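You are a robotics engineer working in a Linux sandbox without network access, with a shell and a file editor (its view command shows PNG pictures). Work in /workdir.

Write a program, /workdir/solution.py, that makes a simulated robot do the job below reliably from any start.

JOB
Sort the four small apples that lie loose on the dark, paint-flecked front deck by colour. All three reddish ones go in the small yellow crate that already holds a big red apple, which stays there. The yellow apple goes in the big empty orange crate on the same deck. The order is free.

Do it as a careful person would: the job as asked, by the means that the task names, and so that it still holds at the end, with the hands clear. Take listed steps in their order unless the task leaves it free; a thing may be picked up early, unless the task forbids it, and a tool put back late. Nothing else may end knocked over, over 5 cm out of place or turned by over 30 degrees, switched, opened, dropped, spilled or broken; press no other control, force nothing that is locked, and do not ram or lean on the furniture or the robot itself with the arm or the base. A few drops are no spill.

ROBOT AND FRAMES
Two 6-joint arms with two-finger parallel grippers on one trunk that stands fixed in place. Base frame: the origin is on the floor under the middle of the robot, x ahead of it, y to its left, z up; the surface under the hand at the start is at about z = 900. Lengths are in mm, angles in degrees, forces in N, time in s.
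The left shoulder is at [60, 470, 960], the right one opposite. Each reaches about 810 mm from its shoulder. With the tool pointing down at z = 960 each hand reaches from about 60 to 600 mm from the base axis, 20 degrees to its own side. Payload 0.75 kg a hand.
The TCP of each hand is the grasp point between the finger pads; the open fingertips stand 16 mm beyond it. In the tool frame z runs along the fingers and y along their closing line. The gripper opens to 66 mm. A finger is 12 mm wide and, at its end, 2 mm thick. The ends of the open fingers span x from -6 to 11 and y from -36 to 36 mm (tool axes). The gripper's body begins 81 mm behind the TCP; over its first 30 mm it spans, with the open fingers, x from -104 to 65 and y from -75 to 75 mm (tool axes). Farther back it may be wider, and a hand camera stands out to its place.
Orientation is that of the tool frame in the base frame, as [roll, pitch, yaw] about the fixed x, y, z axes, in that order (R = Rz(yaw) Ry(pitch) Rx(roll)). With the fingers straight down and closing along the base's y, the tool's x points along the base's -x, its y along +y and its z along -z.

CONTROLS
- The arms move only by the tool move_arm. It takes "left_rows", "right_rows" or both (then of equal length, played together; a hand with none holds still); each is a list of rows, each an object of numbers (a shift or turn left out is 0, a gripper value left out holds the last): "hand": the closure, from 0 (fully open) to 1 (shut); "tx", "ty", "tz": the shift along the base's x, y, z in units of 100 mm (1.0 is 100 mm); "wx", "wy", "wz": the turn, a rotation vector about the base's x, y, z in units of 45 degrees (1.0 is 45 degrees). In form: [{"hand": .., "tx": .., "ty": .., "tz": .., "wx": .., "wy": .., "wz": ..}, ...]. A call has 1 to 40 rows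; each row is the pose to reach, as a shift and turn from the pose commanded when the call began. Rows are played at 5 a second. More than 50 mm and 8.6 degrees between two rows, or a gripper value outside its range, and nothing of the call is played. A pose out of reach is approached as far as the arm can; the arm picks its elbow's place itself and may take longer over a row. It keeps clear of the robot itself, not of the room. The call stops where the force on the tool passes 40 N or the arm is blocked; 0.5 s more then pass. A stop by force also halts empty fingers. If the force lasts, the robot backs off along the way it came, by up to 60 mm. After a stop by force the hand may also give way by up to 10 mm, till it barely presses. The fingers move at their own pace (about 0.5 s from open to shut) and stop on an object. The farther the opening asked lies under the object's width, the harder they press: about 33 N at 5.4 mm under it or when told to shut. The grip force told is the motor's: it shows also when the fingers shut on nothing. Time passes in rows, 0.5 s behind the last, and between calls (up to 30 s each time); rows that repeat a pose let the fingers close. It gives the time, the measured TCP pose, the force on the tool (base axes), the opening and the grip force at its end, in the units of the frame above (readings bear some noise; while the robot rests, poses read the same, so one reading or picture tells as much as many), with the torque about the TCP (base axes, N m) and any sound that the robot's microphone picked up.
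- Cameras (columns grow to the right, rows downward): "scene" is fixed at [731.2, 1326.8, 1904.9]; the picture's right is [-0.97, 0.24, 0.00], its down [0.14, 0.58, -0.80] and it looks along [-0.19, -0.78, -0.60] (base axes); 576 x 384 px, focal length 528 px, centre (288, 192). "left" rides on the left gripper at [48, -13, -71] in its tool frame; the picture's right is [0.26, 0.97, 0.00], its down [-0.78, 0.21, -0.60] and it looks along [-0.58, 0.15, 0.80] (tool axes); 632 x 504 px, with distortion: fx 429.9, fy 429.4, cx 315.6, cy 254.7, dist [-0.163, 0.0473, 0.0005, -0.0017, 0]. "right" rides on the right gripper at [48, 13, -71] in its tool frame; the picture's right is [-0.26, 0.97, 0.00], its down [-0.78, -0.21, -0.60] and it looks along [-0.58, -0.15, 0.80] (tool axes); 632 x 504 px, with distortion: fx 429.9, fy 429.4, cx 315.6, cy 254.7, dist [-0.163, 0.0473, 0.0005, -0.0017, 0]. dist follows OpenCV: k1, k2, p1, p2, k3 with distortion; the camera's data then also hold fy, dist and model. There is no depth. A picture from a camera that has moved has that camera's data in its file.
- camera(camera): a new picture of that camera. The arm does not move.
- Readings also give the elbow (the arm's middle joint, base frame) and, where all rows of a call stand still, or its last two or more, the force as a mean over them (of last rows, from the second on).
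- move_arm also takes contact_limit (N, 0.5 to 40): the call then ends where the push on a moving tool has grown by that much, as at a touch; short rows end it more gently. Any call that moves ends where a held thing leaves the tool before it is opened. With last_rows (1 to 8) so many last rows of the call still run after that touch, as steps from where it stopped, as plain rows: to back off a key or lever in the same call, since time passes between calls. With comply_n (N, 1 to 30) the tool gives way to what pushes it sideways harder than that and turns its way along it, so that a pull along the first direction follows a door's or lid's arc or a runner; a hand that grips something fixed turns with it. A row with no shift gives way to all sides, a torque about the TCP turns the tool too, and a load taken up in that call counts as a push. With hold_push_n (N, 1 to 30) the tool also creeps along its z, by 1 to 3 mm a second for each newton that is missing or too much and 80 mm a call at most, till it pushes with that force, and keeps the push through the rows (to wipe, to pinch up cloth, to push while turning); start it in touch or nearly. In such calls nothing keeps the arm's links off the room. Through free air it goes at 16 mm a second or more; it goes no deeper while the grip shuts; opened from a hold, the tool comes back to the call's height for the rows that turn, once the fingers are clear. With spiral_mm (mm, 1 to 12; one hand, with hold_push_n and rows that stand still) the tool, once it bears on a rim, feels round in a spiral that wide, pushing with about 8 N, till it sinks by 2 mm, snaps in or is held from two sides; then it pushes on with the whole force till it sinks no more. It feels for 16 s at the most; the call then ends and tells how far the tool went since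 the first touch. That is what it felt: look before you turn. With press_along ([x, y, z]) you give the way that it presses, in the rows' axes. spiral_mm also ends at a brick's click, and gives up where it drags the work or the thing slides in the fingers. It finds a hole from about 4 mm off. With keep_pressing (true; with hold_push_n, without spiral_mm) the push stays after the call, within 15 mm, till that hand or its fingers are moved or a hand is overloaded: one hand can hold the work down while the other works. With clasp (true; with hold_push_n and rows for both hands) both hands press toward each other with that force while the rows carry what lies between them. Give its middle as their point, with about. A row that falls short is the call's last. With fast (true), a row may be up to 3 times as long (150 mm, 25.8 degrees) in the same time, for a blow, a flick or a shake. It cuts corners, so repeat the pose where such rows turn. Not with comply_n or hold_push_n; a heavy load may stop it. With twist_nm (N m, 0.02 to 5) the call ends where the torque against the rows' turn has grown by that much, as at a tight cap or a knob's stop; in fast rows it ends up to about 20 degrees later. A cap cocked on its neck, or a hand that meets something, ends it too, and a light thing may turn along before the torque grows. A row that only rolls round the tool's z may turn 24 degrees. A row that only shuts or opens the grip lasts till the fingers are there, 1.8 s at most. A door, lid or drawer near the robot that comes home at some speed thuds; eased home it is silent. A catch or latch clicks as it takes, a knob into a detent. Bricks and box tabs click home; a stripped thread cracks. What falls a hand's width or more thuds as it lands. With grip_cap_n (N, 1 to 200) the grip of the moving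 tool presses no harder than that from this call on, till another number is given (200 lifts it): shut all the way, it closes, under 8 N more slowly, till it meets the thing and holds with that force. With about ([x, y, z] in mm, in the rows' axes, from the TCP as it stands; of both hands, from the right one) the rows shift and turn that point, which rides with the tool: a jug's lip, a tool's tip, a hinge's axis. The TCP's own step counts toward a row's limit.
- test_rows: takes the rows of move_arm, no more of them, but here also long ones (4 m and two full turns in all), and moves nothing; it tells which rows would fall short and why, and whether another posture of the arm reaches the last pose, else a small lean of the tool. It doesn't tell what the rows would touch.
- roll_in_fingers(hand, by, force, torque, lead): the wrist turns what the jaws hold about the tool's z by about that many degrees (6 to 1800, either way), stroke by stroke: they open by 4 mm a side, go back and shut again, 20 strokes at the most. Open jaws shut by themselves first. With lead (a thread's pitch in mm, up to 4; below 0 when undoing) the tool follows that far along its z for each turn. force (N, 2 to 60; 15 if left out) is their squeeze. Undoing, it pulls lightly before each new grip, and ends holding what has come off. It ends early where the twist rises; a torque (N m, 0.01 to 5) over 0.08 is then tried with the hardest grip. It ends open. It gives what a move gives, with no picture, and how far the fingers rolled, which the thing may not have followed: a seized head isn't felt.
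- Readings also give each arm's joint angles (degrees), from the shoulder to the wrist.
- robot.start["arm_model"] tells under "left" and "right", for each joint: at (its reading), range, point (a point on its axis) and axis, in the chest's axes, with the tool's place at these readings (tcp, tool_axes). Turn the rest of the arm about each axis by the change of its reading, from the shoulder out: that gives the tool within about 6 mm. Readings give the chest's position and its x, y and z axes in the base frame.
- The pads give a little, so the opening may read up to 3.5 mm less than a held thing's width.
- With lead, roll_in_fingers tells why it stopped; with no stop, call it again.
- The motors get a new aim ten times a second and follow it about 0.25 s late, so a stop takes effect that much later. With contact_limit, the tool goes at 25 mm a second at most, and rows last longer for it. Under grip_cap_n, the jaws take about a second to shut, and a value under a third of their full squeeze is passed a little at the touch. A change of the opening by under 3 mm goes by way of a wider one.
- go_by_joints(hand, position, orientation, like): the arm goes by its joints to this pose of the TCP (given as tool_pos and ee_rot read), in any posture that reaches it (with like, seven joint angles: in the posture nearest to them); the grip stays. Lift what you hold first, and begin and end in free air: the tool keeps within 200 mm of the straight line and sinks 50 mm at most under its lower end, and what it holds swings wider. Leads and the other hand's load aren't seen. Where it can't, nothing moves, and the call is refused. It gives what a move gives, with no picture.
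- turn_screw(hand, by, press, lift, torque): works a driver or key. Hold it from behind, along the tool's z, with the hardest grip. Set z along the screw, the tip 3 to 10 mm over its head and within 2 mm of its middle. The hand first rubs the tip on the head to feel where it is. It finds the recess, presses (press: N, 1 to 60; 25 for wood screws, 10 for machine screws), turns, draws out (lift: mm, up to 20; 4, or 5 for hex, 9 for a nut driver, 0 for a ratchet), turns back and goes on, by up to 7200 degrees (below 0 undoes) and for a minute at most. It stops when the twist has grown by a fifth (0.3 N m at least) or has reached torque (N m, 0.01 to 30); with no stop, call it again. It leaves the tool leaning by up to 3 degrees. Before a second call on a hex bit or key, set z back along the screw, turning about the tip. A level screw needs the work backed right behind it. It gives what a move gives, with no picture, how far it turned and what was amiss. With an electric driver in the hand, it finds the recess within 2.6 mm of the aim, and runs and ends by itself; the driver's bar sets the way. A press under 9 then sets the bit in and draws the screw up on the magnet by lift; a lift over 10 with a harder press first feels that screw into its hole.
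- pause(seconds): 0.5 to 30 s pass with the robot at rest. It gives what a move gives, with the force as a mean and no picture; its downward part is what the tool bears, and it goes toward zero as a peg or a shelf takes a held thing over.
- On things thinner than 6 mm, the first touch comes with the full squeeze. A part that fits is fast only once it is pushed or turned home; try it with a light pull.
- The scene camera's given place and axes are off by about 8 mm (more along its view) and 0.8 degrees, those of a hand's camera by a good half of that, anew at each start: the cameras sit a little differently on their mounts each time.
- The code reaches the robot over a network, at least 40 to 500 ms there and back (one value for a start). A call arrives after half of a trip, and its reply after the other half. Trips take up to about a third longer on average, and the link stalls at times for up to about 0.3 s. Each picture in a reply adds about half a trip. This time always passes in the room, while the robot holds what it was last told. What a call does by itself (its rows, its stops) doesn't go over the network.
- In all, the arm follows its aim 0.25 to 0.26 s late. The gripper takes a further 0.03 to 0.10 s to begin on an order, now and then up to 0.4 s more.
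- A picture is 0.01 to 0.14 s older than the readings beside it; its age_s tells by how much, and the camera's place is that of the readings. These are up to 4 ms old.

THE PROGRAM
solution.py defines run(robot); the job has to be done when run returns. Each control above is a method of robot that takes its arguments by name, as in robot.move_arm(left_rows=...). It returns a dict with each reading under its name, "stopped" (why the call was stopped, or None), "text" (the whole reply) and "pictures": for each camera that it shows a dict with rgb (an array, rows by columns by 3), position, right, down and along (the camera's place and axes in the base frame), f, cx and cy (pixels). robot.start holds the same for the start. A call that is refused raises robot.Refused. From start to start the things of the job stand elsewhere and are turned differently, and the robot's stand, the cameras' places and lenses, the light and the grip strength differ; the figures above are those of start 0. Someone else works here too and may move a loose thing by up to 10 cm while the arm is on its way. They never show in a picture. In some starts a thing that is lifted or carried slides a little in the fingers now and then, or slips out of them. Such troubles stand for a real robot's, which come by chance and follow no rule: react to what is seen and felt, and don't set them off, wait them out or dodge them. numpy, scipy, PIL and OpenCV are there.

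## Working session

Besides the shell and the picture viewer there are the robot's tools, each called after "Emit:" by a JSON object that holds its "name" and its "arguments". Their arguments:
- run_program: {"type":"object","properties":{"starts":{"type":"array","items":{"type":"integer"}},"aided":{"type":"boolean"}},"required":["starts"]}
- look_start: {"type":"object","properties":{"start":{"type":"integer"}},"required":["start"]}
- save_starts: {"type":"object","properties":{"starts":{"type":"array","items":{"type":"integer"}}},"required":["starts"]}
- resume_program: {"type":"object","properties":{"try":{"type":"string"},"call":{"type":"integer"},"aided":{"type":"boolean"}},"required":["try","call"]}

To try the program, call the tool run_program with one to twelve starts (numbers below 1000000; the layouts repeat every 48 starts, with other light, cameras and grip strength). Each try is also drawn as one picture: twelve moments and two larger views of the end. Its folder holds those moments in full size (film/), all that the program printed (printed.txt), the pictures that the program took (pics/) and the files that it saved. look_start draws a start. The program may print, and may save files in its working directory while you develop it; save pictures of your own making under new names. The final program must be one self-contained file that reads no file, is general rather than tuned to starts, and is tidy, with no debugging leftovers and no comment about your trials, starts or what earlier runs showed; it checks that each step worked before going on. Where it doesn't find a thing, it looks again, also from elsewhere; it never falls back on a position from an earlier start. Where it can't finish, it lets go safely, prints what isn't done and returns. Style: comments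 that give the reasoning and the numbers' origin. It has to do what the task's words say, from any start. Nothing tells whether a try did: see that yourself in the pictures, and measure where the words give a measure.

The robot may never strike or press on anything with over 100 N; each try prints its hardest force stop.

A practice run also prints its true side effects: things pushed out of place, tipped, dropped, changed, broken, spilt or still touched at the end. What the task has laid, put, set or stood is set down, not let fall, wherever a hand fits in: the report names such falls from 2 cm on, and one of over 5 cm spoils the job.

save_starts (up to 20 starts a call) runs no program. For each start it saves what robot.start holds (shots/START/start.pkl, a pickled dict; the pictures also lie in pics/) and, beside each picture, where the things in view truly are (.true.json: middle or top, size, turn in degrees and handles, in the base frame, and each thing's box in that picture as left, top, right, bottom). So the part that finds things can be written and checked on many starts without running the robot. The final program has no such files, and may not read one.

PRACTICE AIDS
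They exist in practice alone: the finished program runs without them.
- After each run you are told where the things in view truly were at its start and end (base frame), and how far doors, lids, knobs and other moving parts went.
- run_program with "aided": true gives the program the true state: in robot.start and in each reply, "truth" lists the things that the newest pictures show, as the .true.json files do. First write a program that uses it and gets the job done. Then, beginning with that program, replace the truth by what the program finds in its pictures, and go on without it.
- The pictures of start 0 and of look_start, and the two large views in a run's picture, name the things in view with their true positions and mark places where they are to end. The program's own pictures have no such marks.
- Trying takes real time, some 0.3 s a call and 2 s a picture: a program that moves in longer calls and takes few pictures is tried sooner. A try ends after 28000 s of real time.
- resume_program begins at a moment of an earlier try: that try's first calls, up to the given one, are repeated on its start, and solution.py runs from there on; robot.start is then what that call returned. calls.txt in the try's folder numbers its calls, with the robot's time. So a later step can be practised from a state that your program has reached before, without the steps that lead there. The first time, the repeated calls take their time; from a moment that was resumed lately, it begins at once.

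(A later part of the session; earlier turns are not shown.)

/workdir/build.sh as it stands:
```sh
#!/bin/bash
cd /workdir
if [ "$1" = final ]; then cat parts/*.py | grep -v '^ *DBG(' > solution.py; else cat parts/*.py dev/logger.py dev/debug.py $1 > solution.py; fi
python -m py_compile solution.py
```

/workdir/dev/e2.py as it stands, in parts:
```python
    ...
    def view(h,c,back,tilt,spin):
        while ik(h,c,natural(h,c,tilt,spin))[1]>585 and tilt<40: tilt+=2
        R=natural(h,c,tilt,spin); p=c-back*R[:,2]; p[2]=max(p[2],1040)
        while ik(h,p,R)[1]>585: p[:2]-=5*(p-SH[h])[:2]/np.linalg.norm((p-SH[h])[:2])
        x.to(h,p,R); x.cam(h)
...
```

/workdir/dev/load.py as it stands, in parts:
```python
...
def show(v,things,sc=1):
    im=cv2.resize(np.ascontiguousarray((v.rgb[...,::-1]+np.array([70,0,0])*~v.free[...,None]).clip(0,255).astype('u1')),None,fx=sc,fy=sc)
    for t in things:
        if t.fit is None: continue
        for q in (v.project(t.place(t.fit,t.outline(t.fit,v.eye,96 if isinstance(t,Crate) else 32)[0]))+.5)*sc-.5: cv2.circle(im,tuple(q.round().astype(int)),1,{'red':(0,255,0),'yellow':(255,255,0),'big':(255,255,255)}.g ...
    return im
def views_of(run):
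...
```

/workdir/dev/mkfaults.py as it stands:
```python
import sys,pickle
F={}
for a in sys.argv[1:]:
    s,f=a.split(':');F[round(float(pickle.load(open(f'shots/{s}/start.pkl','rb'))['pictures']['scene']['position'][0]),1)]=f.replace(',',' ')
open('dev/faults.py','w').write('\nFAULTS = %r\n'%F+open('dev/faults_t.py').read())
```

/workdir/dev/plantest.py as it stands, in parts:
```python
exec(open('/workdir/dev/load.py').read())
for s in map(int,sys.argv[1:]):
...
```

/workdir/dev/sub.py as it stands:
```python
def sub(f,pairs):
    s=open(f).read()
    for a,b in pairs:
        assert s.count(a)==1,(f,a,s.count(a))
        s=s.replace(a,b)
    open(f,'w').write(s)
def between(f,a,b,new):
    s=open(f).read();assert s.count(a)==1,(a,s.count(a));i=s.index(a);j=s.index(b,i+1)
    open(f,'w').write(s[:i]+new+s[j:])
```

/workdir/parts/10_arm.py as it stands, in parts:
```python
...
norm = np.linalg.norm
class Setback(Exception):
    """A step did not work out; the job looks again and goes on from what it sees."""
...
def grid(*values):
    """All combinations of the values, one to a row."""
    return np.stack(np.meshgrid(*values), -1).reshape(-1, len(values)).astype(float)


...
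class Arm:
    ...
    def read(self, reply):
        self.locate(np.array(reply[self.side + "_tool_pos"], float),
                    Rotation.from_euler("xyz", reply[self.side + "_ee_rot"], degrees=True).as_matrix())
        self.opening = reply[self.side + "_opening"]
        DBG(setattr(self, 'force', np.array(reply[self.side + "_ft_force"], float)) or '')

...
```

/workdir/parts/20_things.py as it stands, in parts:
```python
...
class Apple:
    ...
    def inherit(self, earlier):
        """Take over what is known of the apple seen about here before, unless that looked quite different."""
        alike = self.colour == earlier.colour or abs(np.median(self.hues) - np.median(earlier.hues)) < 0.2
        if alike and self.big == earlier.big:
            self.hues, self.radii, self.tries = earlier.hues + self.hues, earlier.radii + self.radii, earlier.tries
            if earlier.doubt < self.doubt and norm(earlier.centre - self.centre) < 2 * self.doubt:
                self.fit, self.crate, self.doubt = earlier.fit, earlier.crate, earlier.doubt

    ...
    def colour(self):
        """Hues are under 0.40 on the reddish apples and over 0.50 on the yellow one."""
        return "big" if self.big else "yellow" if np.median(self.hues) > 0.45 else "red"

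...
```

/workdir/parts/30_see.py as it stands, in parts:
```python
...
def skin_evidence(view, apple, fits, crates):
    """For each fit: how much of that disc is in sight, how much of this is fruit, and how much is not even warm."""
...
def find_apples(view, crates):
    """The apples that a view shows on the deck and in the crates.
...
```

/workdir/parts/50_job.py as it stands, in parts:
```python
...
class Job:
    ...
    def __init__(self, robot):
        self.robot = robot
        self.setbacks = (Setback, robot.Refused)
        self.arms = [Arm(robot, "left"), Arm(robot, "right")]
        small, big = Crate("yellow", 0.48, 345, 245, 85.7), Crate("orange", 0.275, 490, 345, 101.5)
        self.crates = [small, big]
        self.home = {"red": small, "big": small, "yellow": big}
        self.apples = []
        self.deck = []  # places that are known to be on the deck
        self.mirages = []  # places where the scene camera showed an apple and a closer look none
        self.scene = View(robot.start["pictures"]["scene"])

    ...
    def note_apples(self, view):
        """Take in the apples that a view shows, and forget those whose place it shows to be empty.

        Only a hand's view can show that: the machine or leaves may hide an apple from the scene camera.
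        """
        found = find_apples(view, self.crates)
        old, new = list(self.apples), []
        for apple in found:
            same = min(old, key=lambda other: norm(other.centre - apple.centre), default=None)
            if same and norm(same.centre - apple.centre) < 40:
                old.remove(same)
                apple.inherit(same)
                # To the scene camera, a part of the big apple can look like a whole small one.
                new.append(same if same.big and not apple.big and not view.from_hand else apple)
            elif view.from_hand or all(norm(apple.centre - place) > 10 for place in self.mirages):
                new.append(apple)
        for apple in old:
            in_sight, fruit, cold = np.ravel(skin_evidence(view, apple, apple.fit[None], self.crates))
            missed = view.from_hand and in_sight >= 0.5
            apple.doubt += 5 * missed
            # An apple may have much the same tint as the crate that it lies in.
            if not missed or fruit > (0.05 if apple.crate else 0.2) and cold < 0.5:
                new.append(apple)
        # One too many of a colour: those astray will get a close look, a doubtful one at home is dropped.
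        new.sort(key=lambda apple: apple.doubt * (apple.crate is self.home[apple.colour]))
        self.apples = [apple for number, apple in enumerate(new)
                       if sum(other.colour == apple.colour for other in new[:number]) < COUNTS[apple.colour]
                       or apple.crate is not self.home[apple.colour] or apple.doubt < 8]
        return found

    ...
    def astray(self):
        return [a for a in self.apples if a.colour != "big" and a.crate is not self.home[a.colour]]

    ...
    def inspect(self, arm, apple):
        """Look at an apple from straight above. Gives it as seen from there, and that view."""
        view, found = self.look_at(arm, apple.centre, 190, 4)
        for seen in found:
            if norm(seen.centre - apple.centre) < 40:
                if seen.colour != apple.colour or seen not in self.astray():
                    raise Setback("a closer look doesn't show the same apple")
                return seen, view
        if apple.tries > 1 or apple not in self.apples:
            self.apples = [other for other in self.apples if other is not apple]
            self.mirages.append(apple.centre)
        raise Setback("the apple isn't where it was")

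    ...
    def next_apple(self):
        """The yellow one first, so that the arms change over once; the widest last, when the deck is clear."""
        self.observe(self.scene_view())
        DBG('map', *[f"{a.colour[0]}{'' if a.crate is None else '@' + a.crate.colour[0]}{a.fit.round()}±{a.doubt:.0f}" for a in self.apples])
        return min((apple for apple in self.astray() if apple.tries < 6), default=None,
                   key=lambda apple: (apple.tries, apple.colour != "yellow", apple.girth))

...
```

```bash
cd /workdir && python - <<'E'
import sys; sys.path.insert(0,'dev')
from sub import *
between('parts/50_job.py','        found = find_apples(view, self.crates)\n','        # One too many of a colour','''        found = [apple for apple in find_apples(view, self.crates) if view.from_hand
                 or all(norm(apple.centre - place) > max(apple.doubt, 10) for place in self.mirages)]
        old, new = list(self.apples), []
        for apple in found:
            same = min(old, key=lambda other: norm(other.centre - apple.centre), default=None)
            if same and norm(same.centre - apple.centre) < 40:
                old.remove(same)
                apple.inherit(same)
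                # To the scene camera, a part of the big apple can look like a whole small one.
                if same.big and not apple.big and not view.from_hand:
                    apple = same
            new.append(apple)
        for apple in old:
            in_sight, fruit, cold = np.ravel(skin_evidence(view, apple, apple.fit[None], self.crates))
            missed = view.from_hand and in_sight >= 0.5
            apple.doubt += 5 * missed
            taken = any(norm(apple.centre - other.centre) < 0.8 * (apple.radius + other.radius) for other in found)
            # An apple may have much the same tint as the crate that it lies in.
            if not (missed and (taken or fruit <= (0.05 if apple.crate else 0.2) or cold >= 0.5)):
                new.append(apple)
''')
sub('parts/50_job.py',[('''            if norm(seen.centre - apple.centre) < 40:
                if seen.colour != apple.colour or seen not in self.astray():
                    raise Setback("a closer look doesn't show the same apple")
                return seen, view
''','''            if norm(seen.centre - apple.centre) < 40 and seen.colour == apple.colour and seen in self.astray():
                return seen, view
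'''),
('''            self.mirages.append(apple.centre)
        raise Setback("the apple isn't where it was")''','''            self.mirages.append(apple.centre)
        raise Setback(f"a closer look shows no {apple.colour} apple there")'''),
("# places where the scene camera showed an apple and a closer look none","# places where the scene camera showed an apple and a closer look no such one"),
('''        """The yellow one first, so that the arms change over once; the widest last, when the deck is clear."""''',
'''        """The yellow one first, so that the arms change over once; the widest last, when the deck is clear.

        Those that gave trouble, or that are only dimly seen, wait for the others.
        """'''),
('key=lambda apple: (apple.tries, apple.colour != "yellow", apple.girth))','key=lambda apple: (apple.tries, apple.doubt > 25, apple.colour != "yellow", apple.girth))')])
E
grep -n "isn't where\|isn't as it was" runs/018_start145/dbg.txt runs/018_start27/dbg.txt | cut -c1-200; grep -B3 -A2 "isn't where" runs/018_start145/dbg.txt | cut -c1-200;  grep -B4 -A3 "isn't as it was" runs/018_start27/dbg.txt | cut -c1-200
```

```text
runs/018_start145/dbg.txt:14:#72 SETBACK the apple isn't where it was [(array([ 358.7,  248. , 1040.2]), array([ 16.4, -11.5,   3.6])), (array([ 298. , -470.1, 1186. ]), array([11.3,  0.9, 10.2]))]
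runs/018_start27/dbg.txt:31:#123 SETBACK the place for the apple isn't as it was [ 711.2 -247.9 1039.3] [-4.5 -1.6  1.7] 55.7
#61   hover [-0.6  0.8 -2.6]
#63   down  [-0.9  0.5 -0.7] [ 7.2 -0.4  7.2] 55.9
#69 map r[503. -76.  31.]±6 r[ 504. -308.   32.]±7 r[ 533. -171.   33.]±5 r[346. 255.  29.]±21 y@o[680. 478.  30.]±3 b@y[ 785. -277.   42.]±8
#72 SETBACK the apple isn't where it was [(array([ 358.7,  248. , 1040.2]), array([ 16.4, -11.5,   3.6])), (array([ 298. , -470.1, 1186. ]), array([11.3,  0.9, 10.2]))]
#73 map r[503. -76.  31.]±6 r[ 533. -171.   33.]±5 r[ 504. -308.   32.]±7 y@o[680. 478.  30.]±3 b@y[ 785. -277.   42.]±8
#77 plan right red [ 501.6 -305.1   32.8] 31.6 snug False slant 1.2 cost 4.4 0.3 q [ 20.  12. 103.   0.  43.   1.]
#113   held 
#119   put 0.7 gap 16.4 25.0 spot [ 729.5 -218.4  935.6] tip 7.7 lean 46.1 q [21. 51. 44. -2. 39.  5.] 149.8 55.7
#119 SETBACK the apple has slid by 6 mm in the fingers [ 726.5 -220.9 1042.2] [-28.6 -10.8  -9. ] 55.7
#123   put 0.8 gap 15.6 4.9 spot [ 722.2 -244.5  935.6] tip 3.2 lean 41.7 q [19. 48. 47. -2. 43.  4.] 164.3 55.7
#123 SETBACK the place for the apple isn't as it was [ 711.2 -247.9 1039.3] [-4.5 -1.6  1.7] 55.7
#127   put 1.2 gap 16.5 21.6 spot [ 729.8 -225.7  935.6] tip 6.7 lean 45.0 q [21. 50. 45. -6. 40. 11.] 155.7 55.7
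#128   hover [-0.6  0.5 -4. ]
#130   down  [-0.9  0.4  1.5] [-15.   -6.8   2.3] 55.7
```

```bash
cd /workdir && sed -i 's/apple.doubt > 25, apple.colour/apple.doubt > 15, apple.colour/' parts/50_job.py && cat > /tmp/w.py <<'E'
exec(open('/workdir/dev/load.py').read())
run=sys.argv[1];a,b=map(int,sys.argv[2:4]);ims=[]
for v in views_of(run)[1]:
    if a<=v.n<=b:
        F=find_apples(v,v.C);print(v.n,'s' if v.is_scene else 'h',*[f"{a.colour[0]}{a.fit.round()}±{a.doubt:.0f}" for a in F])
        ims.append(cv2.putText(cv2.resize(show(v,v.C+F),(632,504)),'#%d'%v.n,(5,20),0,.6,(255,255,255),2))
cv2.imwrite('g.png',util.grid(ims[-6:],3))
E
python /tmp/w.py 018_start27 95 127
```

```text
96 h r[ 638. -305.   31.]±4 b[ 752. -327.   42.]±9 r[ 474. -351.   32.]±11
97 s b[ 751. -336.   41.]±14 r[ 486. -243.   34.]±11 y[610. 247.  30.]±7 r[ 477. -358.   32.]±21 r[ 636. -309.   29.]±35
101 h r[ 485. -247.   34.]±4 r[ 476. -349.   33.]±3
105 s b[ 750. -336.   42.]±12 r[ 486. -243.   34.]±11 y[610. 247.  30.]±7 r[ 477. -359.   32.]±20 r[ 638. -311.   31.]±33
105 h r[ 488. -346.   32.]±10 r[ 497. -238.   33.]±19
119 s r[ 486. -243.   34.]±11 y[610. 247.  30.]±7 r[ 637. -311.   31.]±23 r[ 749. -329.   35.]±50
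119 h
123 s r[ 486. -243.   34.]±11 y[610. 247.  30.]±6 b[ 750. -337.   42.]±39 r[ 637. -312.   30.]±30
123 h b[ 759. -328.   41.]±32
127 s r[ 486. -243.   34.]±11 y[610. 247.  30.]±7 r[ 749. -329.   34.]±50 r[ 637. -311.   31.]±30
127 h
```

View /workdir/g.png

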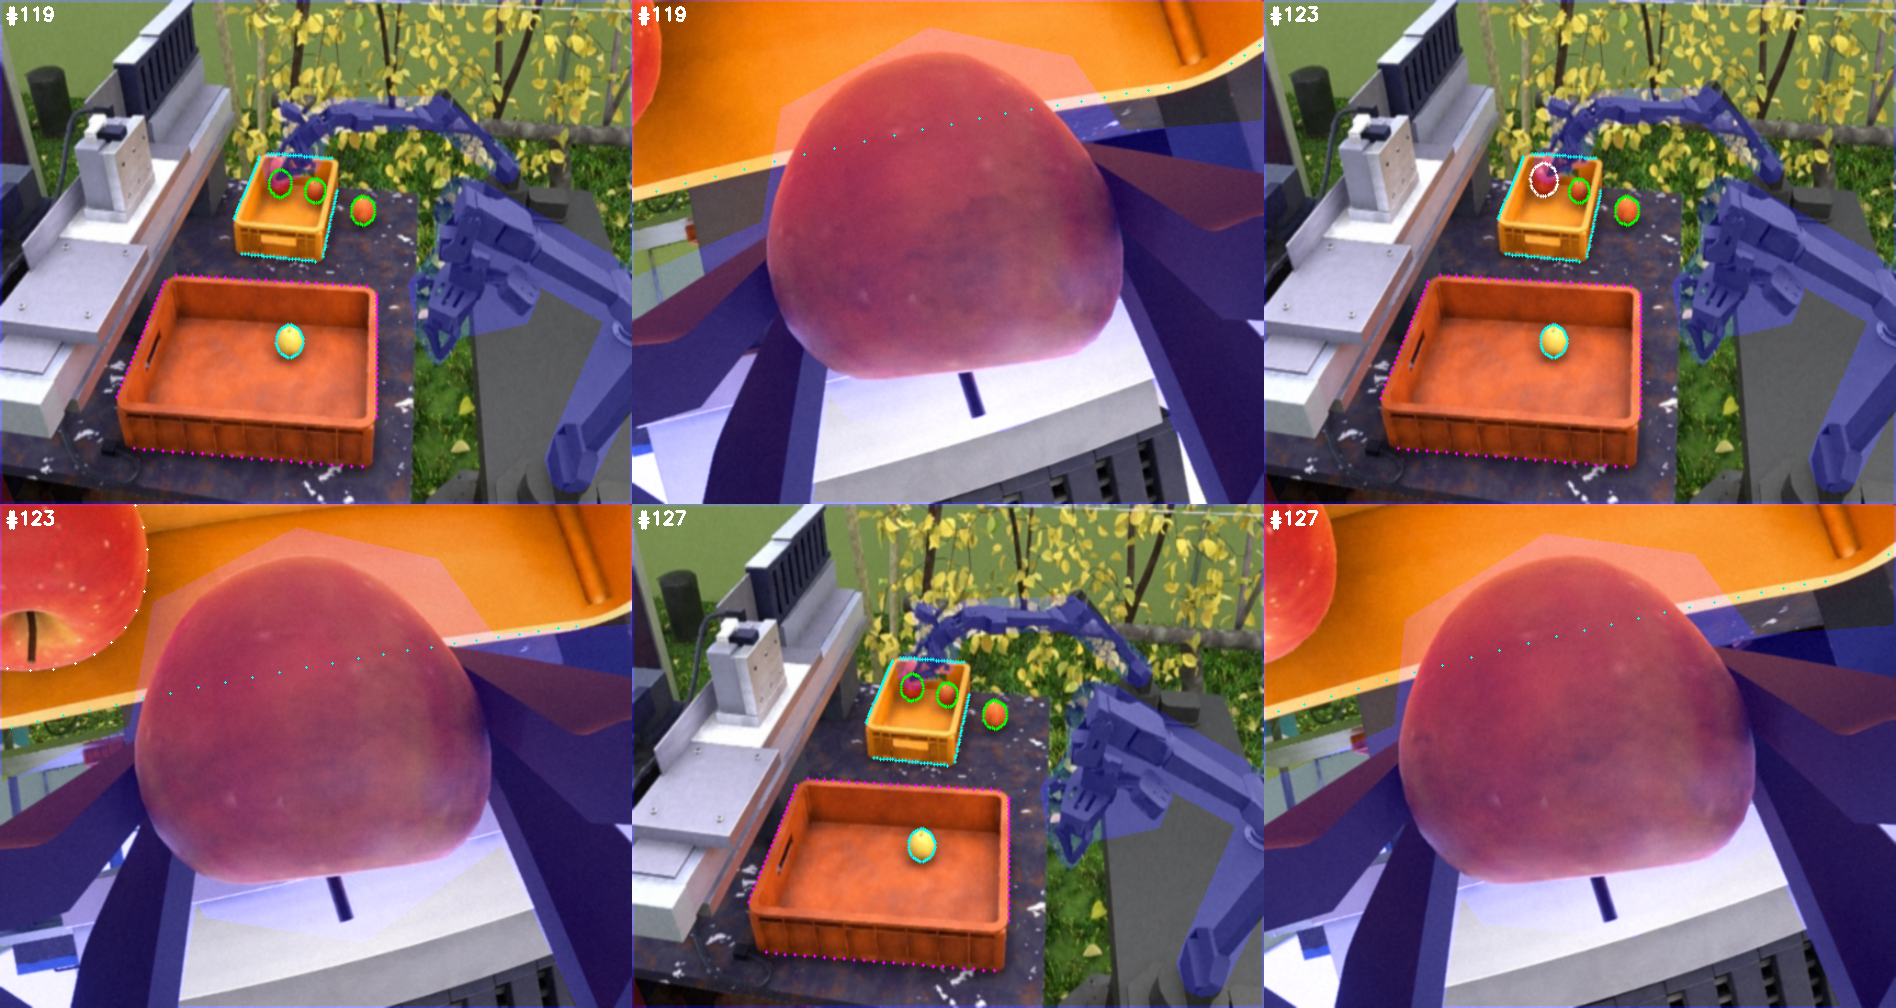

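```bash
cd /workdir && python - <<'E'
import sys; sys.path.insert(0,'dev')
from sub import *
sub('parts/50_job.py',[('''                # To the scene camera, a part of the big apple can look like a whole small one.
                if same.big and not apple.big and not view.from_hand:
''','''                # Unless a hand sees it well, a part of the big apple can look like a whole small one.
                if same.big and not apple.big and not (view.from_hand and apple.doubt < 10):
''')])
E
python dev/mkfaults.py 104:shift && ./build.sh dev/faults.py
```

```text
(no output)
```

Emit:
{"name": "run_program", "arguments": {"starts": [104,144,146,147,149,151,152,154,156,157,158,160], "aided": true}}

```text
start 104: the program ran to its end; ended at 443 s after 187 calls; force stops 0; side effects: none; picture: runs/020_start104/film.png
truly, at the start (base frame, mm): undersized apple middle [419.0, -142.0, 929.0], turned 174.0 degrees; yellow picking crate middle [633.0, -220.0, 942.0], turned 90.0 degrees; undersized apple middle [447.0, -335.0, 929.0], turned 140.0 degrees; undersized apple middle [423.0, -232.0, 931.0], turned -2.0 degrees; undersized apple middle [426.0, -55.0, 927.0], turned -30.0 degrees; crate middle [571.0, 394.0, 950.0], turned -158.0 degrees; apple middle [683.0, -321.0, 945.0], turned 90.0 degrees
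truly, at the end (base frame, mm): undersized apple middle [572.0, -292.0, 936.0], turned 127.0 degrees; yellow picking crate middle [633.0, -220.0, 942.0], turned 90.0 degrees; undersized apple middle [610.0, -232.0, 936.0], turned 167.0 degrees; undersized apple middle [601.0, -142.0, 938.0], turned 38.0 degrees; undersized apple middle [558.0, 334.0, 934.0], turned 12.0 degrees; crate middle [571.0, 394.0, 950.0], turned -158.0 degrees; apple middle [683.0, -321.0, 945.0], turned 90.0 degrees
FAULT ['shift']
a closer look shows no yellow apple there
the apple isn't where it was
a closer look shows no red apple there
the apple isn't where it was
the apple isn't where it was
All four apples are sorted.

start 144: the program ran to its end; ended at 381 s after 171 calls; force stops 0; side effects: none; picture: runs/020_start144/film.png
truly, at the start (base frame, mm): undersized apple middle [488.0, -71.0, 929.0], turned 29.0 degrees; yellow picking crate middle [685.0, -170.0, 942.0], turned 90.0 degrees; undersized apple middle [484.0, -260.0, 929.0], turned -157.0 degrees; undersized apple middle [490.0, -160.0, 931.0], turned 176.0 degrees; undersized apple middle [516.0, 41.0, 927.0], turned -10.0 degrees; crate middle [557.0, 407.0, 950.0], turned -53.0 degrees; apple middle [735.0, -271.0, 945.0], turned 90.0 degrees
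truly, at the end (base frame, mm): undersized apple middle [644.0, -250.0, 936.0], turned -32.0 degrees; yellow picking crate middle [685.0, -170.0, 942.0], turned 90.0 degrees; undersized apple middle [713.0, -156.0, 936.0], turned -170.0 degrees; undersized apple middle [647.0, -169.0, 938.0], turned -152.0 degrees; undersized apple middle [638.0, 347.0, 934.0], turned -3.0 degrees; crate middle [557.0, 407.0, 950.0], turned -53.0 degrees; apple middle [735.0, -271.0, 945.0], turned 90.0 degrees
FAULT ['none']
the apple has slid by 4 mm in the fingers
All four apples are sorted.

start 146: the program ran to its end; ended at 446 s after 170 calls; force stops 0; side effects: none; picture: runs/020_start146/film.png
truly, at the start (base frame, mm): undersized apple middle [412.0, -70.0, 929.0], turned 116.0 degrees; yellow picking crate middle [610.0, -170.0, 942.0], turned 90.0 degrees; undersized apple middle [394.0, -277.0, 929.0], turned -156.0 degrees; undersized apple middle [417.0, -163.0, 931.0], turned 174.0 degrees; undersized apple middle [408.0, 43.0, 927.0], turned 99.0 degrees; crate middle [635.0, 339.0, 950.0], turned 173.0 degrees; apple middle [660.0, -270.0, 945.0], turned 90.0 degrees
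truly, at the end (base frame, mm): undersized apple middle [566.0, -216.0, 936.0], turned 90.0 degrees; yellow picking crate middle [610.0, -170.0, 942.0], turned 90.0 degrees; undersized apple middle [623.0, -166.0, 936.0], turned -167.0 degrees; undersized apple middle [568.0, -117.0, 938.0], turned -159.0 degrees; undersized apple middle [612.0, 368.0, 934.0], turned 148.0 degrees; crate middle [635.0, 339.0, 950.0], turned 173.0 degrees; apple middle [660.0, -270.0, 945.0], turned 90.0 degrees
FAULT ['none']
a closer look shows no red apple there
All four apples are sorted.

start 147: the program ran to its end; ended at 394 s after 165 calls; force stops 0; side effects: none; picture: runs/020_start147/film.png
truly, at the start (base frame, mm): undersized apple middle [451.0, -64.0, 929.0], turned 80.0 degrees; yellow picking crate middle [661.0, -170.0, 942.0], turned 90.0 degrees; undersized apple middle [468.0, -304.0, 929.0], turned 118.0 degrees; undersized apple middle [443.0, -171.0, 931.0], turned -17.0 degrees; undersized apple middle [460.0, 60.0, 927.0], turned 65.0 degrees; crate middle [624.0, 315.0, 950.0], turned 3.0 degrees; apple middle [711.0, -270.0, 945.0], turned 90.0 degrees
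truly, at the end (base frame, mm): undersized apple middle [614.0, -251.0, 936.0], turned -22.0 degrees; yellow picking crate middle [661.0, -170.0, 942.0], turned 90.0 degrees; undersized apple middle [687.0, -172.0, 936.0], turned 110.0 degrees; undersized apple middle [614.0, -167.0, 938.0], turned 25.0 degrees; undersized apple middle [493.0, 309.0, 934.0], turned -52.0 degrees; crate middle [624.0, 315.0, 950.0], turned 3.0 degrees; apple middle [711.0, -270.0, 945.0], turned 90.0 degrees
FAULT ['none']
the apple has slid by 4 mm in the fingers
All four apples are sorted.

start 149: the program ran to its end; ended at 418 s after 164 calls; force stops 0; side effects: none; picture: runs/020_start149/film.png
truly, at the start (base frame, mm): undersized apple middle [389.0, -129.0, 929.0], turned -7.0 degrees; yellow picking crate middle [646.0, -222.0, 942.0], turned 28.0 degrees; undersized apple middle [377.0, -338.0, 929.0], turned 174.0 degrees; undersized apple middle [378.0, -224.0, 931.0], turned 51.0 degrees; undersized apple middle [370.0, -40.0, 927.0], turned 42.0 degrees; crate middle [622.0, 347.0, 950.0], turned 136.0 degrees; apple middle [580.0, -313.0, 945.0], turned 28.0 degrees
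truly, at the end (base frame, mm): undersized apple middle [555.0, -211.0, 936.0], turned -110.0 degrees; yellow picking crate middle [646.0, -222.0, 942.0], turned 28.0 degrees; undersized apple middle [692.0, -230.0, 936.0], turned 160.0 degrees; undersized apple middle [626.0, -200.0, 938.0], turned 50.0 degrees; undersized apple middle [573.0, 434.0, 934.0], turned 91.0 degrees; crate middle [622.0, 347.0, 950.0], turned 135.0 degrees; apple middle [580.0, -313.0, 945.0], turned 28.0 degrees
FAULT ['none']
the apple has slid by 4 mm in the fingers
All four apples are sorted.

start 151: the program ran to its end; ended at 372 s after 159 calls; force stops 0; side effects: none; picture: runs/020_start151/film.png
truly, at the start (base frame, mm): undersized apple middle [404.0, -73.0, 929.0], turned 179.0 degrees; yellow picking crate middle [600.0, -161.0, 942.0], turned 90.0 degrees; undersized apple middle [403.0, -283.0, 929.0], turned 67.0 degrees; undersized apple middle [417.0, -168.0, 931.0], turned 43.0 degrees; undersized apple middle [398.0, 14.0, 927.0], turned -160.0 degrees; crate middle [612.0, 305.0, 950.0], turned -10.0 degrees; apple middle [650.0, -261.0, 945.0], turned 90.0 degrees
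truly, at the end (base frame, mm): undersized apple middle [556.0, -230.0, 936.0], turned -140.0 degrees; yellow picking crate middle [600.0, -161.0, 942.0], turned 90.0 degrees; undersized apple middle [585.0, -169.0, 936.0], turned 77.0 degrees; undersized apple middle [610.0, -67.0, 938.0], turned 72.0 degrees; undersized apple middle [527.0, 385.0, 934.0], turned -119.0 degrees; crate middle [612.0, 305.0, 950.0], turned -10.0 degrees; apple middle [650.0, -261.0, 945.0], turned 90.0 degrees
FAULT ['none']
All four apples are sorted.

start 152: the program ran to its end; ended at 448 s after 163 calls; force stops 0; side effects: none; picture: runs/020_start152/film.png
truly, at the start (base frame, mm): undersized apple middle [419.0, -141.0, 929.0], turned 174.0 degrees; yellow picking crate middle [633.0, -220.0, 942.0], turned 90.0 degrees; undersized apple middle [447.0, -335.0, 929.0], turned 140.0 degrees; undersized apple middle [423.0, -232.0, 931.0], turned -2.0 degrees; undersized apple middle [426.0, -55.0, 927.0], turned -30.0 degrees; crate middle [571.0, 394.0, 950.0], turned -158.0 degrees; apple middle [683.0, -320.0, 945.0], turned 90.0 degrees
truly, at the end (base frame, mm): undersized apple middle [572.0, -293.0, 936.0], turned 128.0 degrees; yellow picking crate middle [633.0, -220.0, 942.0], turned 90.0 degrees; undersized apple middle [636.0, -214.0, 936.0], turned -122.0 degrees; undersized apple middle [587.0, -151.0, 938.0], turned 27.0 degrees; undersized apple middle [575.0, 331.0, 934.0], turned 13.0 degrees; crate middle [571.0, 394.0, 950.0], turned -158.0 degrees; apple middle [683.0, -320.0, 945.0], turned 90.0 degrees
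FAULT ['none']
All four apples are sorted.

start 154: the program ran to its end; ended at 416 s after 165 calls; force stops 0; side effects: none; picture: runs/020_start154/film.png
truly, at the start (base frame, mm): undersized apple middle [436.0, -87.0, 929.0], turned 2.0 degrees; yellow picking crate middle [644.0, -174.0, 942.0], turned 90.0 degrees; undersized apple middle [438.0, -266.0, 929.0], turned 71.0 degrees; undersized apple middle [445.0, -178.0, 931.0], turned -78.0 degrees; undersized apple middle [453.0, 25.0, 927.0], turned 111.0 degrees; crate middle [602.0, 374.0, 950.0], turned -72.0 degrees; apple middle [695.0, -274.0, 945.0], turned 90.0 degrees
truly, at the end (base frame, mm): undersized apple middle [602.0, -247.0, 936.0], turned 29.0 degrees; yellow picking crate middle [644.0, -174.0, 942.0], turned 90.0 degrees; undersized apple middle [632.0, -184.0, 936.0], turned -154.0 degrees; undersized apple middle [675.0, -77.0, 938.0], turned -121.0 degrees; undersized apple middle [621.0, 271.0, 934.0], turned 139.0 degrees; crate middle [602.0, 374.0, 950.0], turned -72.0 degrees; apple middle [695.0, -274.0, 945.0], turned 90.0 degrees
FAULT ['none']
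All four apples are sorted.

start 156: the program ran to its end; ended at 405 s after 165 calls; force stops 0; side effects: none; picture: runs/020_start156/film.png
truly, at the start (base frame, mm): undersized apple middle [465.0, -199.0, 929.0], turned 178.0 degrees; yellow picking crate middle [672.0, -281.0, 942.0], turned 77.0 degrees; undersized apple middle [459.0, -381.0, 929.0], turned 90.0 degrees; undersized apple middle [446.0, -295.0, 931.0], turned -104.0 degrees; undersized apple middle [468.0, 53.0, 927.0], turned 121.0 degrees; crate middle [472.0, 365.0, 950.0], turned 172.0 degrees; apple middle [697.0, -391.0, 945.0], turned 77.0 degrees
truly, at the end (base frame, mm): undersized apple middle [612.0, -345.0, 936.0], turned -59.0 degrees; yellow picking crate middle [672.0, -281.0, 942.0], turned 77.0 degrees; undersized apple middle [627.0, -262.0, 936.0], turned 126.0 degrees; undersized apple middle [697.0, -190.0, 938.0], turned -147.0 degrees; undersized apple middle [613.0, 341.0, 934.0], turned 154.0 degrees; crate middle [472.0, 365.0, 950.0], turned 172.0 degrees; apple middle [697.0, -390.0, 945.0], turned 77.0 degrees
FAULT ['none']
All four apples are sorted.

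start 157: the program ran to its end; ended at 362 s after 162 calls; force stops 0; side effects: none; picture: runs/020_start157/film.png
truly, at the start (base frame, mm): undersized apple middle [408.0, -17.0, 929.0], turned 148.0 degrees; yellow picking crate middle [675.0, -106.0, 942.0], turned 56.0 degrees; undersized apple middle [407.0, -218.0, 929.0], turned -135.0 degrees; undersized apple middle [416.0, -117.0, 931.0], turned 88.0 degrees; undersized apple middle [403.0, 96.0, 927.0], turned 64.0 degrees; crate middle [634.0, 393.0, 950.0], turned 169.0 degrees; apple middle [660.0, -217.0, 945.0], turned 56.0 degrees
truly, at the end (base frame, mm): undersized apple middle [634.0, -115.0, 936.0], turned 150.0 degrees; yellow picking crate middle [675.0, -106.0, 942.0], turned 56.0 degrees; undersized apple middle [705.0, -96.0, 936.0], turned -143.0 degrees; undersized apple middle [579.0, -170.0, 938.0], turned 77.0 degrees; undersized apple middle [499.0, 401.0, 934.0], turned 99.0 degrees; crate middle [634.0, 393.0, 950.0], turned 169.0 degrees; apple middle [660.0, -218.0, 945.0], turned 56.0 degrees
FAULT ['none']
All four apples are sorted.

start 158: the program ran to its end; ended at 383 s after 169 calls; force stops 0; side effects: none; picture: runs/020_start158/film.png
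truly, at the start (base frame, mm): undersized apple middle [436.0, -94.0, 929.0], turned 87.0 degrees; yellow picking crate middle [651.0, -170.0, 942.0], turned 90.0 degrees; undersized apple middle [423.0, -290.0, 929.0], turned 61.0 degrees; undersized apple middle [453.0, -179.0, 931.0], turned 90.0 degrees; undersized apple middle [462.0, 13.0, 927.0], turned 42.0 degrees; crate middle [537.0, 405.0, 950.0], turned -20.0 degrees; apple middle [701.0, -270.0, 945.0], turned 90.0 degrees
truly, at the end (base frame, mm): undersized apple middle [608.0, -248.0, 936.0], turned 120.0 degrees; yellow picking crate middle [651.0, -170.0, 942.0], turned 90.0 degrees; undersized apple middle [609.0, -171.0, 936.0], turned -175.0 degrees; undersized apple middle [662.0, -91.0, 938.0], turned 62.0 degrees; undersized apple middle [659.0, 358.0, 934.0], turned 83.0 degrees; crate middle [537.0, 405.0, 950.0], turned -20.0 degrees; apple middle [701.0, -270.0, 945.0], turned 90.0 degrees
FAULT ['none']
the apple has slid by 8 mm in the fingers
All four apples are sorted.

start 160: the program ran to its end; ended at 345 s after 158 calls; force stops 0; side effects: none; picture: runs/020_start160/film.png
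truly, at the start (base frame, mm): undersized apple middle [442.0, -183.0, 929.0], turned -160.0 degrees; yellow picking crate middle [623.0, -270.0, 942.0], turned 90.0 degrees; undersized apple middle [420.0, -394.0, 929.0], turned 58.0 degrees; undersized apple middle [437.0, -283.0, 931.0], turned 131.0 degrees; undersized apple middle [430.0, -76.0, 927.0], turned 29.0 degrees; crate middle [585.0, 398.0, 950.0], turned -2.0 degrees; apple middle [673.0, -371.0, 945.0], turned 90.0 degrees
truly, at the end (base frame, mm): undersized apple middle [583.0, -347.0, 936.0], turned -163.0 degrees; yellow picking crate middle [623.0, -270.0, 942.0], turned 90.0 degrees; undersized apple middle [563.0, -255.0, 936.0], turned 48.0 degrees; undersized apple middle [679.0, -191.0, 938.0], turned -141.0 degrees; undersized apple middle [587.0, 410.0, 934.0], turned 80.0 degrees; crate middle [585.0, 398.0, 950.0], turned -2.0 degrees; apple middle [673.0, -371.0, 945.0], turned 90.0 degrees
FAULT ['none']
All four apples are sorted.
```

```bash
cd /workdir && python dev/mkfaults.py 96:weak_carry 103:open_carry 112:blind 106:jam 99:crate 110:relay && ./build.sh dev/faults.py
```

```text
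(no output)
```

Emit:
{"name": "run_program", "arguments": {"starts": [96,103,112,106,99,110,68,69,70,73,76,79], "aided": true}}

```text
start 96: the program ran to its end; ended at 343 s after 157 calls; force stops 0; side effects: none; picture: runs/021_start96/film.png
truly, at the start (base frame, mm): undersized apple middle [488.0, -71.0, 929.0], turned 29.0 degrees; yellow picking crate middle [685.0, -170.0, 942.0], turned 90.0 degrees; undersized apple middle [484.0, -260.0, 929.0], turned -157.0 degrees; undersized apple middle [490.0, -160.0, 931.0], turned 176.0 degrees; undersized apple middle [516.0, 41.0, 927.0], turned -10.0 degrees; crate middle [557.0, 407.0, 950.0], turned -53.0 degrees; apple middle [735.0, -271.0, 945.0], turned 90.0 degrees
truly, at the end (base frame, mm): undersized apple middle [640.0, -238.0, 936.0], turned -35.0 degrees; yellow picking crate middle [685.0, -170.0, 942.0], turned 90.0 degrees; undersized apple middle [510.0, 523.0, 934.0], turned 24.0 degrees; crate middle [557.0, 407.0, 950.0], turned -53.0 degrees; apple middle [735.0, -271.0, 945.0], turned 90.0 degrees
FAULT ['weak_carry']
All four apples are sorted.

start 103: the program ran to its end; ended at 546 s after 223 calls; force stops 0; side effects: none; picture: runs/021_start103/film.png
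truly, at the start (base frame, mm): undersized apple middle [404.0, -74.0, 929.0], turned 179.0 degrees; yellow picking crate middle [600.0, -161.0, 942.0], turned 90.0 degrees; undersized apple middle [403.0, -283.0, 929.0], turned 67.0 degrees; undersized apple middle [416.0, -168.0, 931.0], turned 43.0 degrees; undersized apple middle [398.0, 14.0, 927.0], turned -160.0 degrees; crate middle [612.0, 305.0, 950.0], turned -10.0 degrees; apple middle [650.0, -262.0, 945.0], turned 90.0 degrees
truly, at the end (base frame, mm): undersized apple middle [620.0, -162.0, 934.0], turned -81.0 degrees; yellow picking crate middle [600.0, -161.0, 942.0], turned 90.0 degrees; undersized apple middle [544.0, -231.0, 936.0], turned 49.0 degrees; undersized apple middle [536.0, -148.0, 938.0], turned 16.0 degrees; undersized apple middle [490.0, 309.0, 933.0], turned -121.0 degrees; crate middle [612.0, 305.0, 950.0], turned -10.0 degrees; apple middle [650.0, -262.0, 945.0], turned 90.0 degrees
FAULT ['open_carry']
the fingers are empty
the yellow apple slipped out of the fingers
the fingers are empty
the red apple slipped out of the fingers
the apple has slid by 4 mm in the fingers
All four apples are sorted.

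start 112: the program ran to its end; ended at 434 s after 199 calls; force stops 0; side effects: none; picture: runs/021_start112/film.png
truly, at the start (base frame, mm): undersized apple middle [442.0, -183.0, 929.0], turned -160.0 degrees; yellow picking crate middle [623.0, -270.0, 942.0], turned 90.0 degrees; undersized apple middle [420.0, -394.0, 929.0], turned 58.0 degrees; undersized apple middle [437.0, -283.0, 931.0], turned 131.0 degrees; undersized apple middle [430.0, -76.0, 927.0], turned 29.0 degrees; crate middle [585.0, 398.0, 950.0], turned -2.0 degrees; apple middle [673.0, -371.0, 945.0], turned 90.0 degrees
truly, at the end (base frame, mm): undersized apple middle [581.0, -337.0, 936.0], turned -153.0 degrees; yellow picking crate middle [623.0, -270.0, 942.0], turned 90.0 degrees; undersized apple middle [562.0, -245.0, 936.0], turned 49.0 degrees; undersized apple middle [683.0, -183.0, 938.0], turned -143.0 degrees; undersized apple middle [505.0, 381.0, 934.0], turned 74.0 degrees; crate middle [585.0, 398.0, 950.0], turned -2.0 degrees; apple middle [673.0, -371.0, 945.0], turned 90.0 degrees
FAULT ['blind']
All four apples are sorted.

start 106: the program ran to its end; ended at 453 s after 167 calls; force stops 0; side effects: none; picture: runs/021_start106/film.png
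truly, at the start (base frame, mm): undersized apple middle [436.0, -87.0, 929.0], turned 2.0 degrees; yellow picking crate middle [644.0, -174.0, 942.0], turned 90.0 degrees; undersized apple middle [438.0, -266.0, 929.0], turned 71.0 degrees; undersized apple middle [445.0, -178.0, 931.0], turned -78.0 degrees; undersized apple middle [453.0, 25.0, 927.0], turned 111.0 degrees; crate middle [602.0, 374.0, 950.0], turned -72.0 degrees; apple middle [695.0, -274.0, 945.0], turned 90.0 degrees
truly, at the end (base frame, mm): undersized apple middle [594.0, -245.0, 936.0], turned 22.0 degrees; yellow picking crate middle [644.0, -174.0, 942.0], turned 90.0 degrees; undersized apple middle [642.0, -101.0, 936.0], turned 75.0 degrees; undersized apple middle [651.0, -184.0, 938.0], turned -141.0 degrees; undersized apple middle [529.0, 479.0, 934.0], turned 160.0 degrees; crate middle [602.0, 374.0, 950.0], turned -72.0 degrees; apple middle [695.0, -274.0, 945.0], turned 90.0 degrees
FAULT ['jam']
All four apples are sorted.

start 99: the program ran to its end; ended at 391 s after 175 calls; force stops 0; side effects: none; picture: runs/021_start99/film.png
truly, at the start (base frame, mm): undersized apple middle [451.0, -64.0, 929.0], turned 80.0 degrees; yellow picking crate middle [661.0, -170.0, 942.0], turned 90.0 degrees; undersized apple middle [468.0, -305.0, 929.0], turned 118.0 degrees; undersized apple middle [443.0, -171.0, 931.0], turned -17.0 degrees; undersized apple middle [460.0, 60.0, 927.0], turned 65.0 degrees; crate middle [624.0, 315.0, 950.0], turned 3.0 degrees; apple middle [711.0, -271.0, 945.0], turned 90.0 degrees
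truly, at the end (base frame, mm): undersized apple middle [600.0, -249.0, 936.0], turned 35.0 degrees; yellow picking crate middle [661.0, -170.0, 942.0], turned 90.0 degrees; undersized apple middle [680.0, -179.0, 936.0], turned 114.0 degrees; undersized apple middle [616.0, -150.0, 938.0], turned 28.0 degrees; undersized apple middle [473.0, 292.0, 934.0], turned -48.0 degrees; crate middle [624.0, 315.0, 950.0], turned 3.0 degrees; apple middle [711.0, -271.0, 945.0], turned 90.0 degrees
FAULT ['crate']
the place for the apple isn't as it was
the place for the apple isn't as it was
the apple has slid by 5 mm in the fingers
All four apples are sorted.

start 110: the program ran to its end; ended at 947 s after 422 calls; force stops 0; side effects: none; picture: runs/021_start110/film.png
truly, at the start (base frame, mm): undersized apple middle [436.0, -94.0, 929.0], turned 87.0 degrees; yellow picking crate middle [651.0, -170.0, 942.0], turned 90.0 degrees; undersized apple middle [423.0, -290.0, 929.0], turned 61.0 degrees; undersized apple middle [453.0, -180.0, 931.0], turned 90.0 degrees; undersized apple middle [462.0, 13.0, 927.0], turned 42.0 degrees; crate middle [537.0, 405.0, 950.0], turned -20.0 degrees; apple middle [701.0, -271.0, 945.0], turned 90.0 degrees
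truly, at the end (base frame, mm): undersized apple middle [603.0, -257.0, 936.0], turned 104.0 degrees; yellow picking crate middle [651.0, -171.0, 942.0], turned 90.0 degrees; undersized apple middle [648.0, -163.0, 936.0], turned 147.0 degrees; undersized apple middle [595.0, -121.0, 938.0], turned 30.0 degrees; undersized apple middle [565.0, 411.0, 934.0], turned 81.0 degrees; crate middle [537.0, 405.0, 950.0], turned -20.0 degrees; apple middle [702.0, -271.0, 945.0], turned 90.0 degrees
FAULT ['relay']
the apple isn't where it was
the apple has slid by 9 mm in the fingers
the apple has slid by 4 mm in the fingers
the apple has slid by 5 mm in the fingers
the apple has slid by 6 mm in the fingers
the apple has slid by 4 mm in the fingers
the apple has slid by 5 mm in the fingers
the apple has slid by 9 mm in the fingers
the apple has slid by 8 mm in the fingers
the apple has slid by 7 mm in the fingers
the apple has slid by 7 mm in the fingers
the apple has slid by 7 mm in the fingers
the right arm: stopped in row 4 (right hand): the held thing left the tool; the commanded pose is now the measured one
the red apple slipped out of the fingers
the apple isn't in front of the fingers
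the apple has slid by 4 mm in the fingers
the apple has slid by 12 mm in the fingers
the apple has slid by 6 mm in the fingers
the apple has slid by 8 mm in the fingers
the apple has slid by 7 mm in the fingers
the apple has slid by 5 mm in the fingers
the apple has slid by 10 mm in the fingers
the apple has slid by 13 mm in the fingers
the apple has slid by 4 mm in the fingers
the apple isn't where it was
the place for the apple isn't as it was
All four apples are sorted.

start 68: the program ran to its end; ended at 414 s after 162 calls; force stops 0; side effects: none; picture: runs/021_start68/film.png
truly, at the start (base frame, mm): undersized apple middle [414.0, -121.0, 929.0], turned 96.0 degrees; yellow picking crate middle [633.0, -204.0, 942.0], turned 83.0 degrees; undersized apple middle [418.0, -331.0, 929.0], turned 90.0 degrees; undersized apple middle [410.0, -238.0, 931.0], turned 53.0 degrees; undersized apple middle [432.0, -5.0, 927.0], turned 156.0 degrees; crate middle [419.0, 347.0, 950.0], turned 96.0 degrees; apple middle [670.0, -310.0, 945.0], turned 83.0 degrees
truly, at the end (base frame, mm): undersized apple middle [579.0, -258.0, 936.0], turned 21.0 degrees; yellow picking crate middle [633.0, -204.0, 942.0], turned 83.0 degrees; undersized apple middle [612.0, -200.0, 936.0], turned 108.0 degrees; undersized apple middle [662.0, -107.0, 938.0], turned 61.0 degrees; undersized apple middle [447.0, 400.0, 934.0], turned -163.0 degrees; crate middle [419.0, 347.0, 950.0], turned 96.0 degrees; apple middle [670.0, -310.0, 945.0], turned 83.0 degrees
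FAULT ['none']
All four apples are sorted.

start 69: the program ran to its end; ended at 386 s after 161 calls; force stops 0; side effects: none; picture: runs/021_start69/film.png
truly, at the start (base frame, mm): undersized apple middle [502.0, -90.0, 929.0], turned -96.0 degrees; yellow picking crate middle [700.0, -170.0, 942.0], turned 90.0 degrees; undersized apple middle [469.0, -283.0, 929.0], turned -118.0 degrees; undersized apple middle [502.0, -180.0, 931.0], turned 90.0 degrees; undersized apple middle [472.0, 69.0, 927.0], turned 149.0 degrees; crate middle [673.0, 357.0, 950.0], turned -174.0 degrees; apple middle [750.0, -271.0, 945.0], turned 90.0 degrees
truly, at the end (base frame, mm): undersized apple middle [707.0, -131.0, 936.0], turned -45.0 degrees; yellow picking crate middle [700.0, -170.0, 942.0], turned 90.0 degrees; undersized apple middle [708.0, -200.0, 936.0], turned -168.0 degrees; undersized apple middle [657.0, -252.0, 938.0], turned 25.0 degrees; undersized apple middle [604.0, 317.0, 934.0], turned 171.0 degrees; crate middle [673.0, 357.0, 950.0], turned -174.0 degrees; apple middle [750.0, -271.0, 945.0], turned 90.0 degrees
FAULT ['none']
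All four apples are sorted.

start 70: the program ran to its end; ended at 415 s after 165 calls; force stops 0; side effects: none; picture: runs/021_start70/film.png
truly, at the start (base frame, mm): undersized apple middle [410.0, -60.0, 929.0], turned 119.0 degrees; yellow picking crate middle [655.0, -106.0, 942.0], turned 68.0 degrees; undersized apple middle [392.0, -266.0, 929.0], turned 93.0 degrees; undersized apple middle [377.0, -158.0, 931.0], turned 148.0 degrees; undersized apple middle [407.0, 87.0, 927.0], turned -106.0 degrees; crate middle [597.0, 390.0, 950.0], turned 160.0 degrees; apple middle [664.0, -218.0, 945.0], turned 68.0 degrees
truly, at the end (base frame, mm): undersized apple middle [582.0, -168.0, 936.0], turned 123.0 degrees; yellow picking crate middle [655.0, -106.0, 942.0], turned 68.0 degrees; undersized apple middle [663.0, -49.0, 936.0], turned -11.0 degrees; undersized apple middle [642.0, -107.0, 938.0], turned -130.0 degrees; undersized apple middle [569.0, 466.0, 934.0], turned -62.0 degrees; crate middle [597.0, 390.0, 950.0], turned 160.0 degrees; apple middle [664.0, -218.0, 945.0], turned 68.0 degrees
FAULT ['none']
All four apples are sorted.

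start 73: the program ran to its end; ended at 465 s after 167 calls; force stops 0; side effects: none; picture: runs/021_start73/film.png
truly, at the start (base frame, mm): undersized apple middle [484.0, -131.0, 929.0], turned 90.0 degrees; yellow picking crate middle [685.0, -220.0, 942.0], turned 90.0 degrees; undersized apple middle [499.0, -346.0, 929.0], turned 55.0 degrees; undersized apple middle [466.0, -232.0, 931.0], turned -133.0 degrees; undersized apple middle [501.0, -15.0, 927.0], turned 15.0 degrees; crate middle [588.0, 307.0, 950.0], turned -84.0 degrees; apple middle [735.0, -321.0, 945.0], turned 90.0 degrees
truly, at the end (base frame, mm): undersized apple middle [645.0, -297.0, 936.0], turned 115.0 degrees; yellow picking crate middle [685.0, -220.0, 942.0], turned 90.0 degrees; undersized apple middle [711.0, -206.0, 936.0], turned 55.0 degrees; undersized apple middle [648.0, -210.0, 938.0], turned -157.0 degrees; undersized apple middle [617.0, 161.0, 934.0], turned 23.0 degrees; crate middle [588.0, 307.0, 950.0], turned -84.0 degrees; apple middle [735.0, -321.0, 945.0], turned 90.0 degrees
FAULT ['none']
All four apples are sorted.

start 76: the program ran to its end; ended at 362 s after 159 calls; force stops 0; side effects: none; picture: runs/021_start76/film.png
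truly, at the start (base frame, mm): undersized apple middle [416.0, -96.0, 929.0], turned 170.0 degrees; yellow picking crate middle [679.0, -242.0, 942.0], turned 3.0 degrees; undersized apple middle [434.0, -331.0, 929.0], turned 90.0 degrees; undersized apple middle [440.0, -251.0, 931.0], turned 5.0 degrees; undersized apple middle [428.0, 25.0, 927.0], turned -66.0 degrees; crate middle [528.0, 368.0, 950.0], turned -23.0 degrees; apple middle [582.0, -298.0, 945.0], turned 3.0 degrees
truly, at the end (base frame, mm): undersized apple middle [616.0, -209.0, 936.0], turned 173.0 degrees; yellow picking crate middle [679.0, -242.0, 942.0], turned 4.0 degrees; undersized apple middle [742.0, -235.0, 936.0], turned 29.0 degrees; undersized apple middle [691.0, -280.0, 938.0], turned 14.0 degrees; undersized apple middle [516.0, 394.0, 934.0], turned -25.0 degrees; crate middle [528.0, 368.0, 950.0], turned -24.0 degrees; apple middle [582.0, -298.0, 945.0], turned 4.0 degrees
FAULT ['none']
All four apples are sorted.

start 79: the program ran to its end; ended at 425 s after 169 calls; force stops 0; side effects: none; picture: runs/021_start79/film.png
truly, at the start (base frame, mm): undersized apple middle [402.0, -60.0, 929.0], turned 105.0 degrees; yellow picking crate middle [663.0, -169.0, 942.0], turned 34.0 degrees; undersized apple middle [370.0, -308.0, 929.0], turned 117.0 degrees; undersized apple middle [383.0, -189.0, 931.0], turned -123.0 degrees; undersized apple middle [389.0, 99.0, 927.0], turned 112.0 degrees; crate middle [617.0, 340.0, 950.0], turned 90.0 degrees; apple middle [607.0, -267.0, 945.0], turned 34.0 degrees
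truly, at the end (base frame, mm): undersized apple middle [579.0, -180.0, 936.0], turned -179.0 degrees; yellow picking crate middle [663.0, -169.0, 942.0], turned 34.0 degrees; undersized apple middle [715.0, -156.0, 936.0], turned 114.0 degrees; undersized apple middle [654.0, -151.0, 938.0], turned -152.0 degrees; undersized apple middle [594.0, 474.0, 934.0], turned 125.0 degrees; crate middle [617.0, 340.0, 950.0], turned 90.0 degrees; apple middle [607.0, -266.0, 945.0], turned 34.0 degrees
FAULT ['none']
the apple has slid by 5 mm in the fingers
the apple has slid by 5 mm in the fingers
All four apples are sorted.
```

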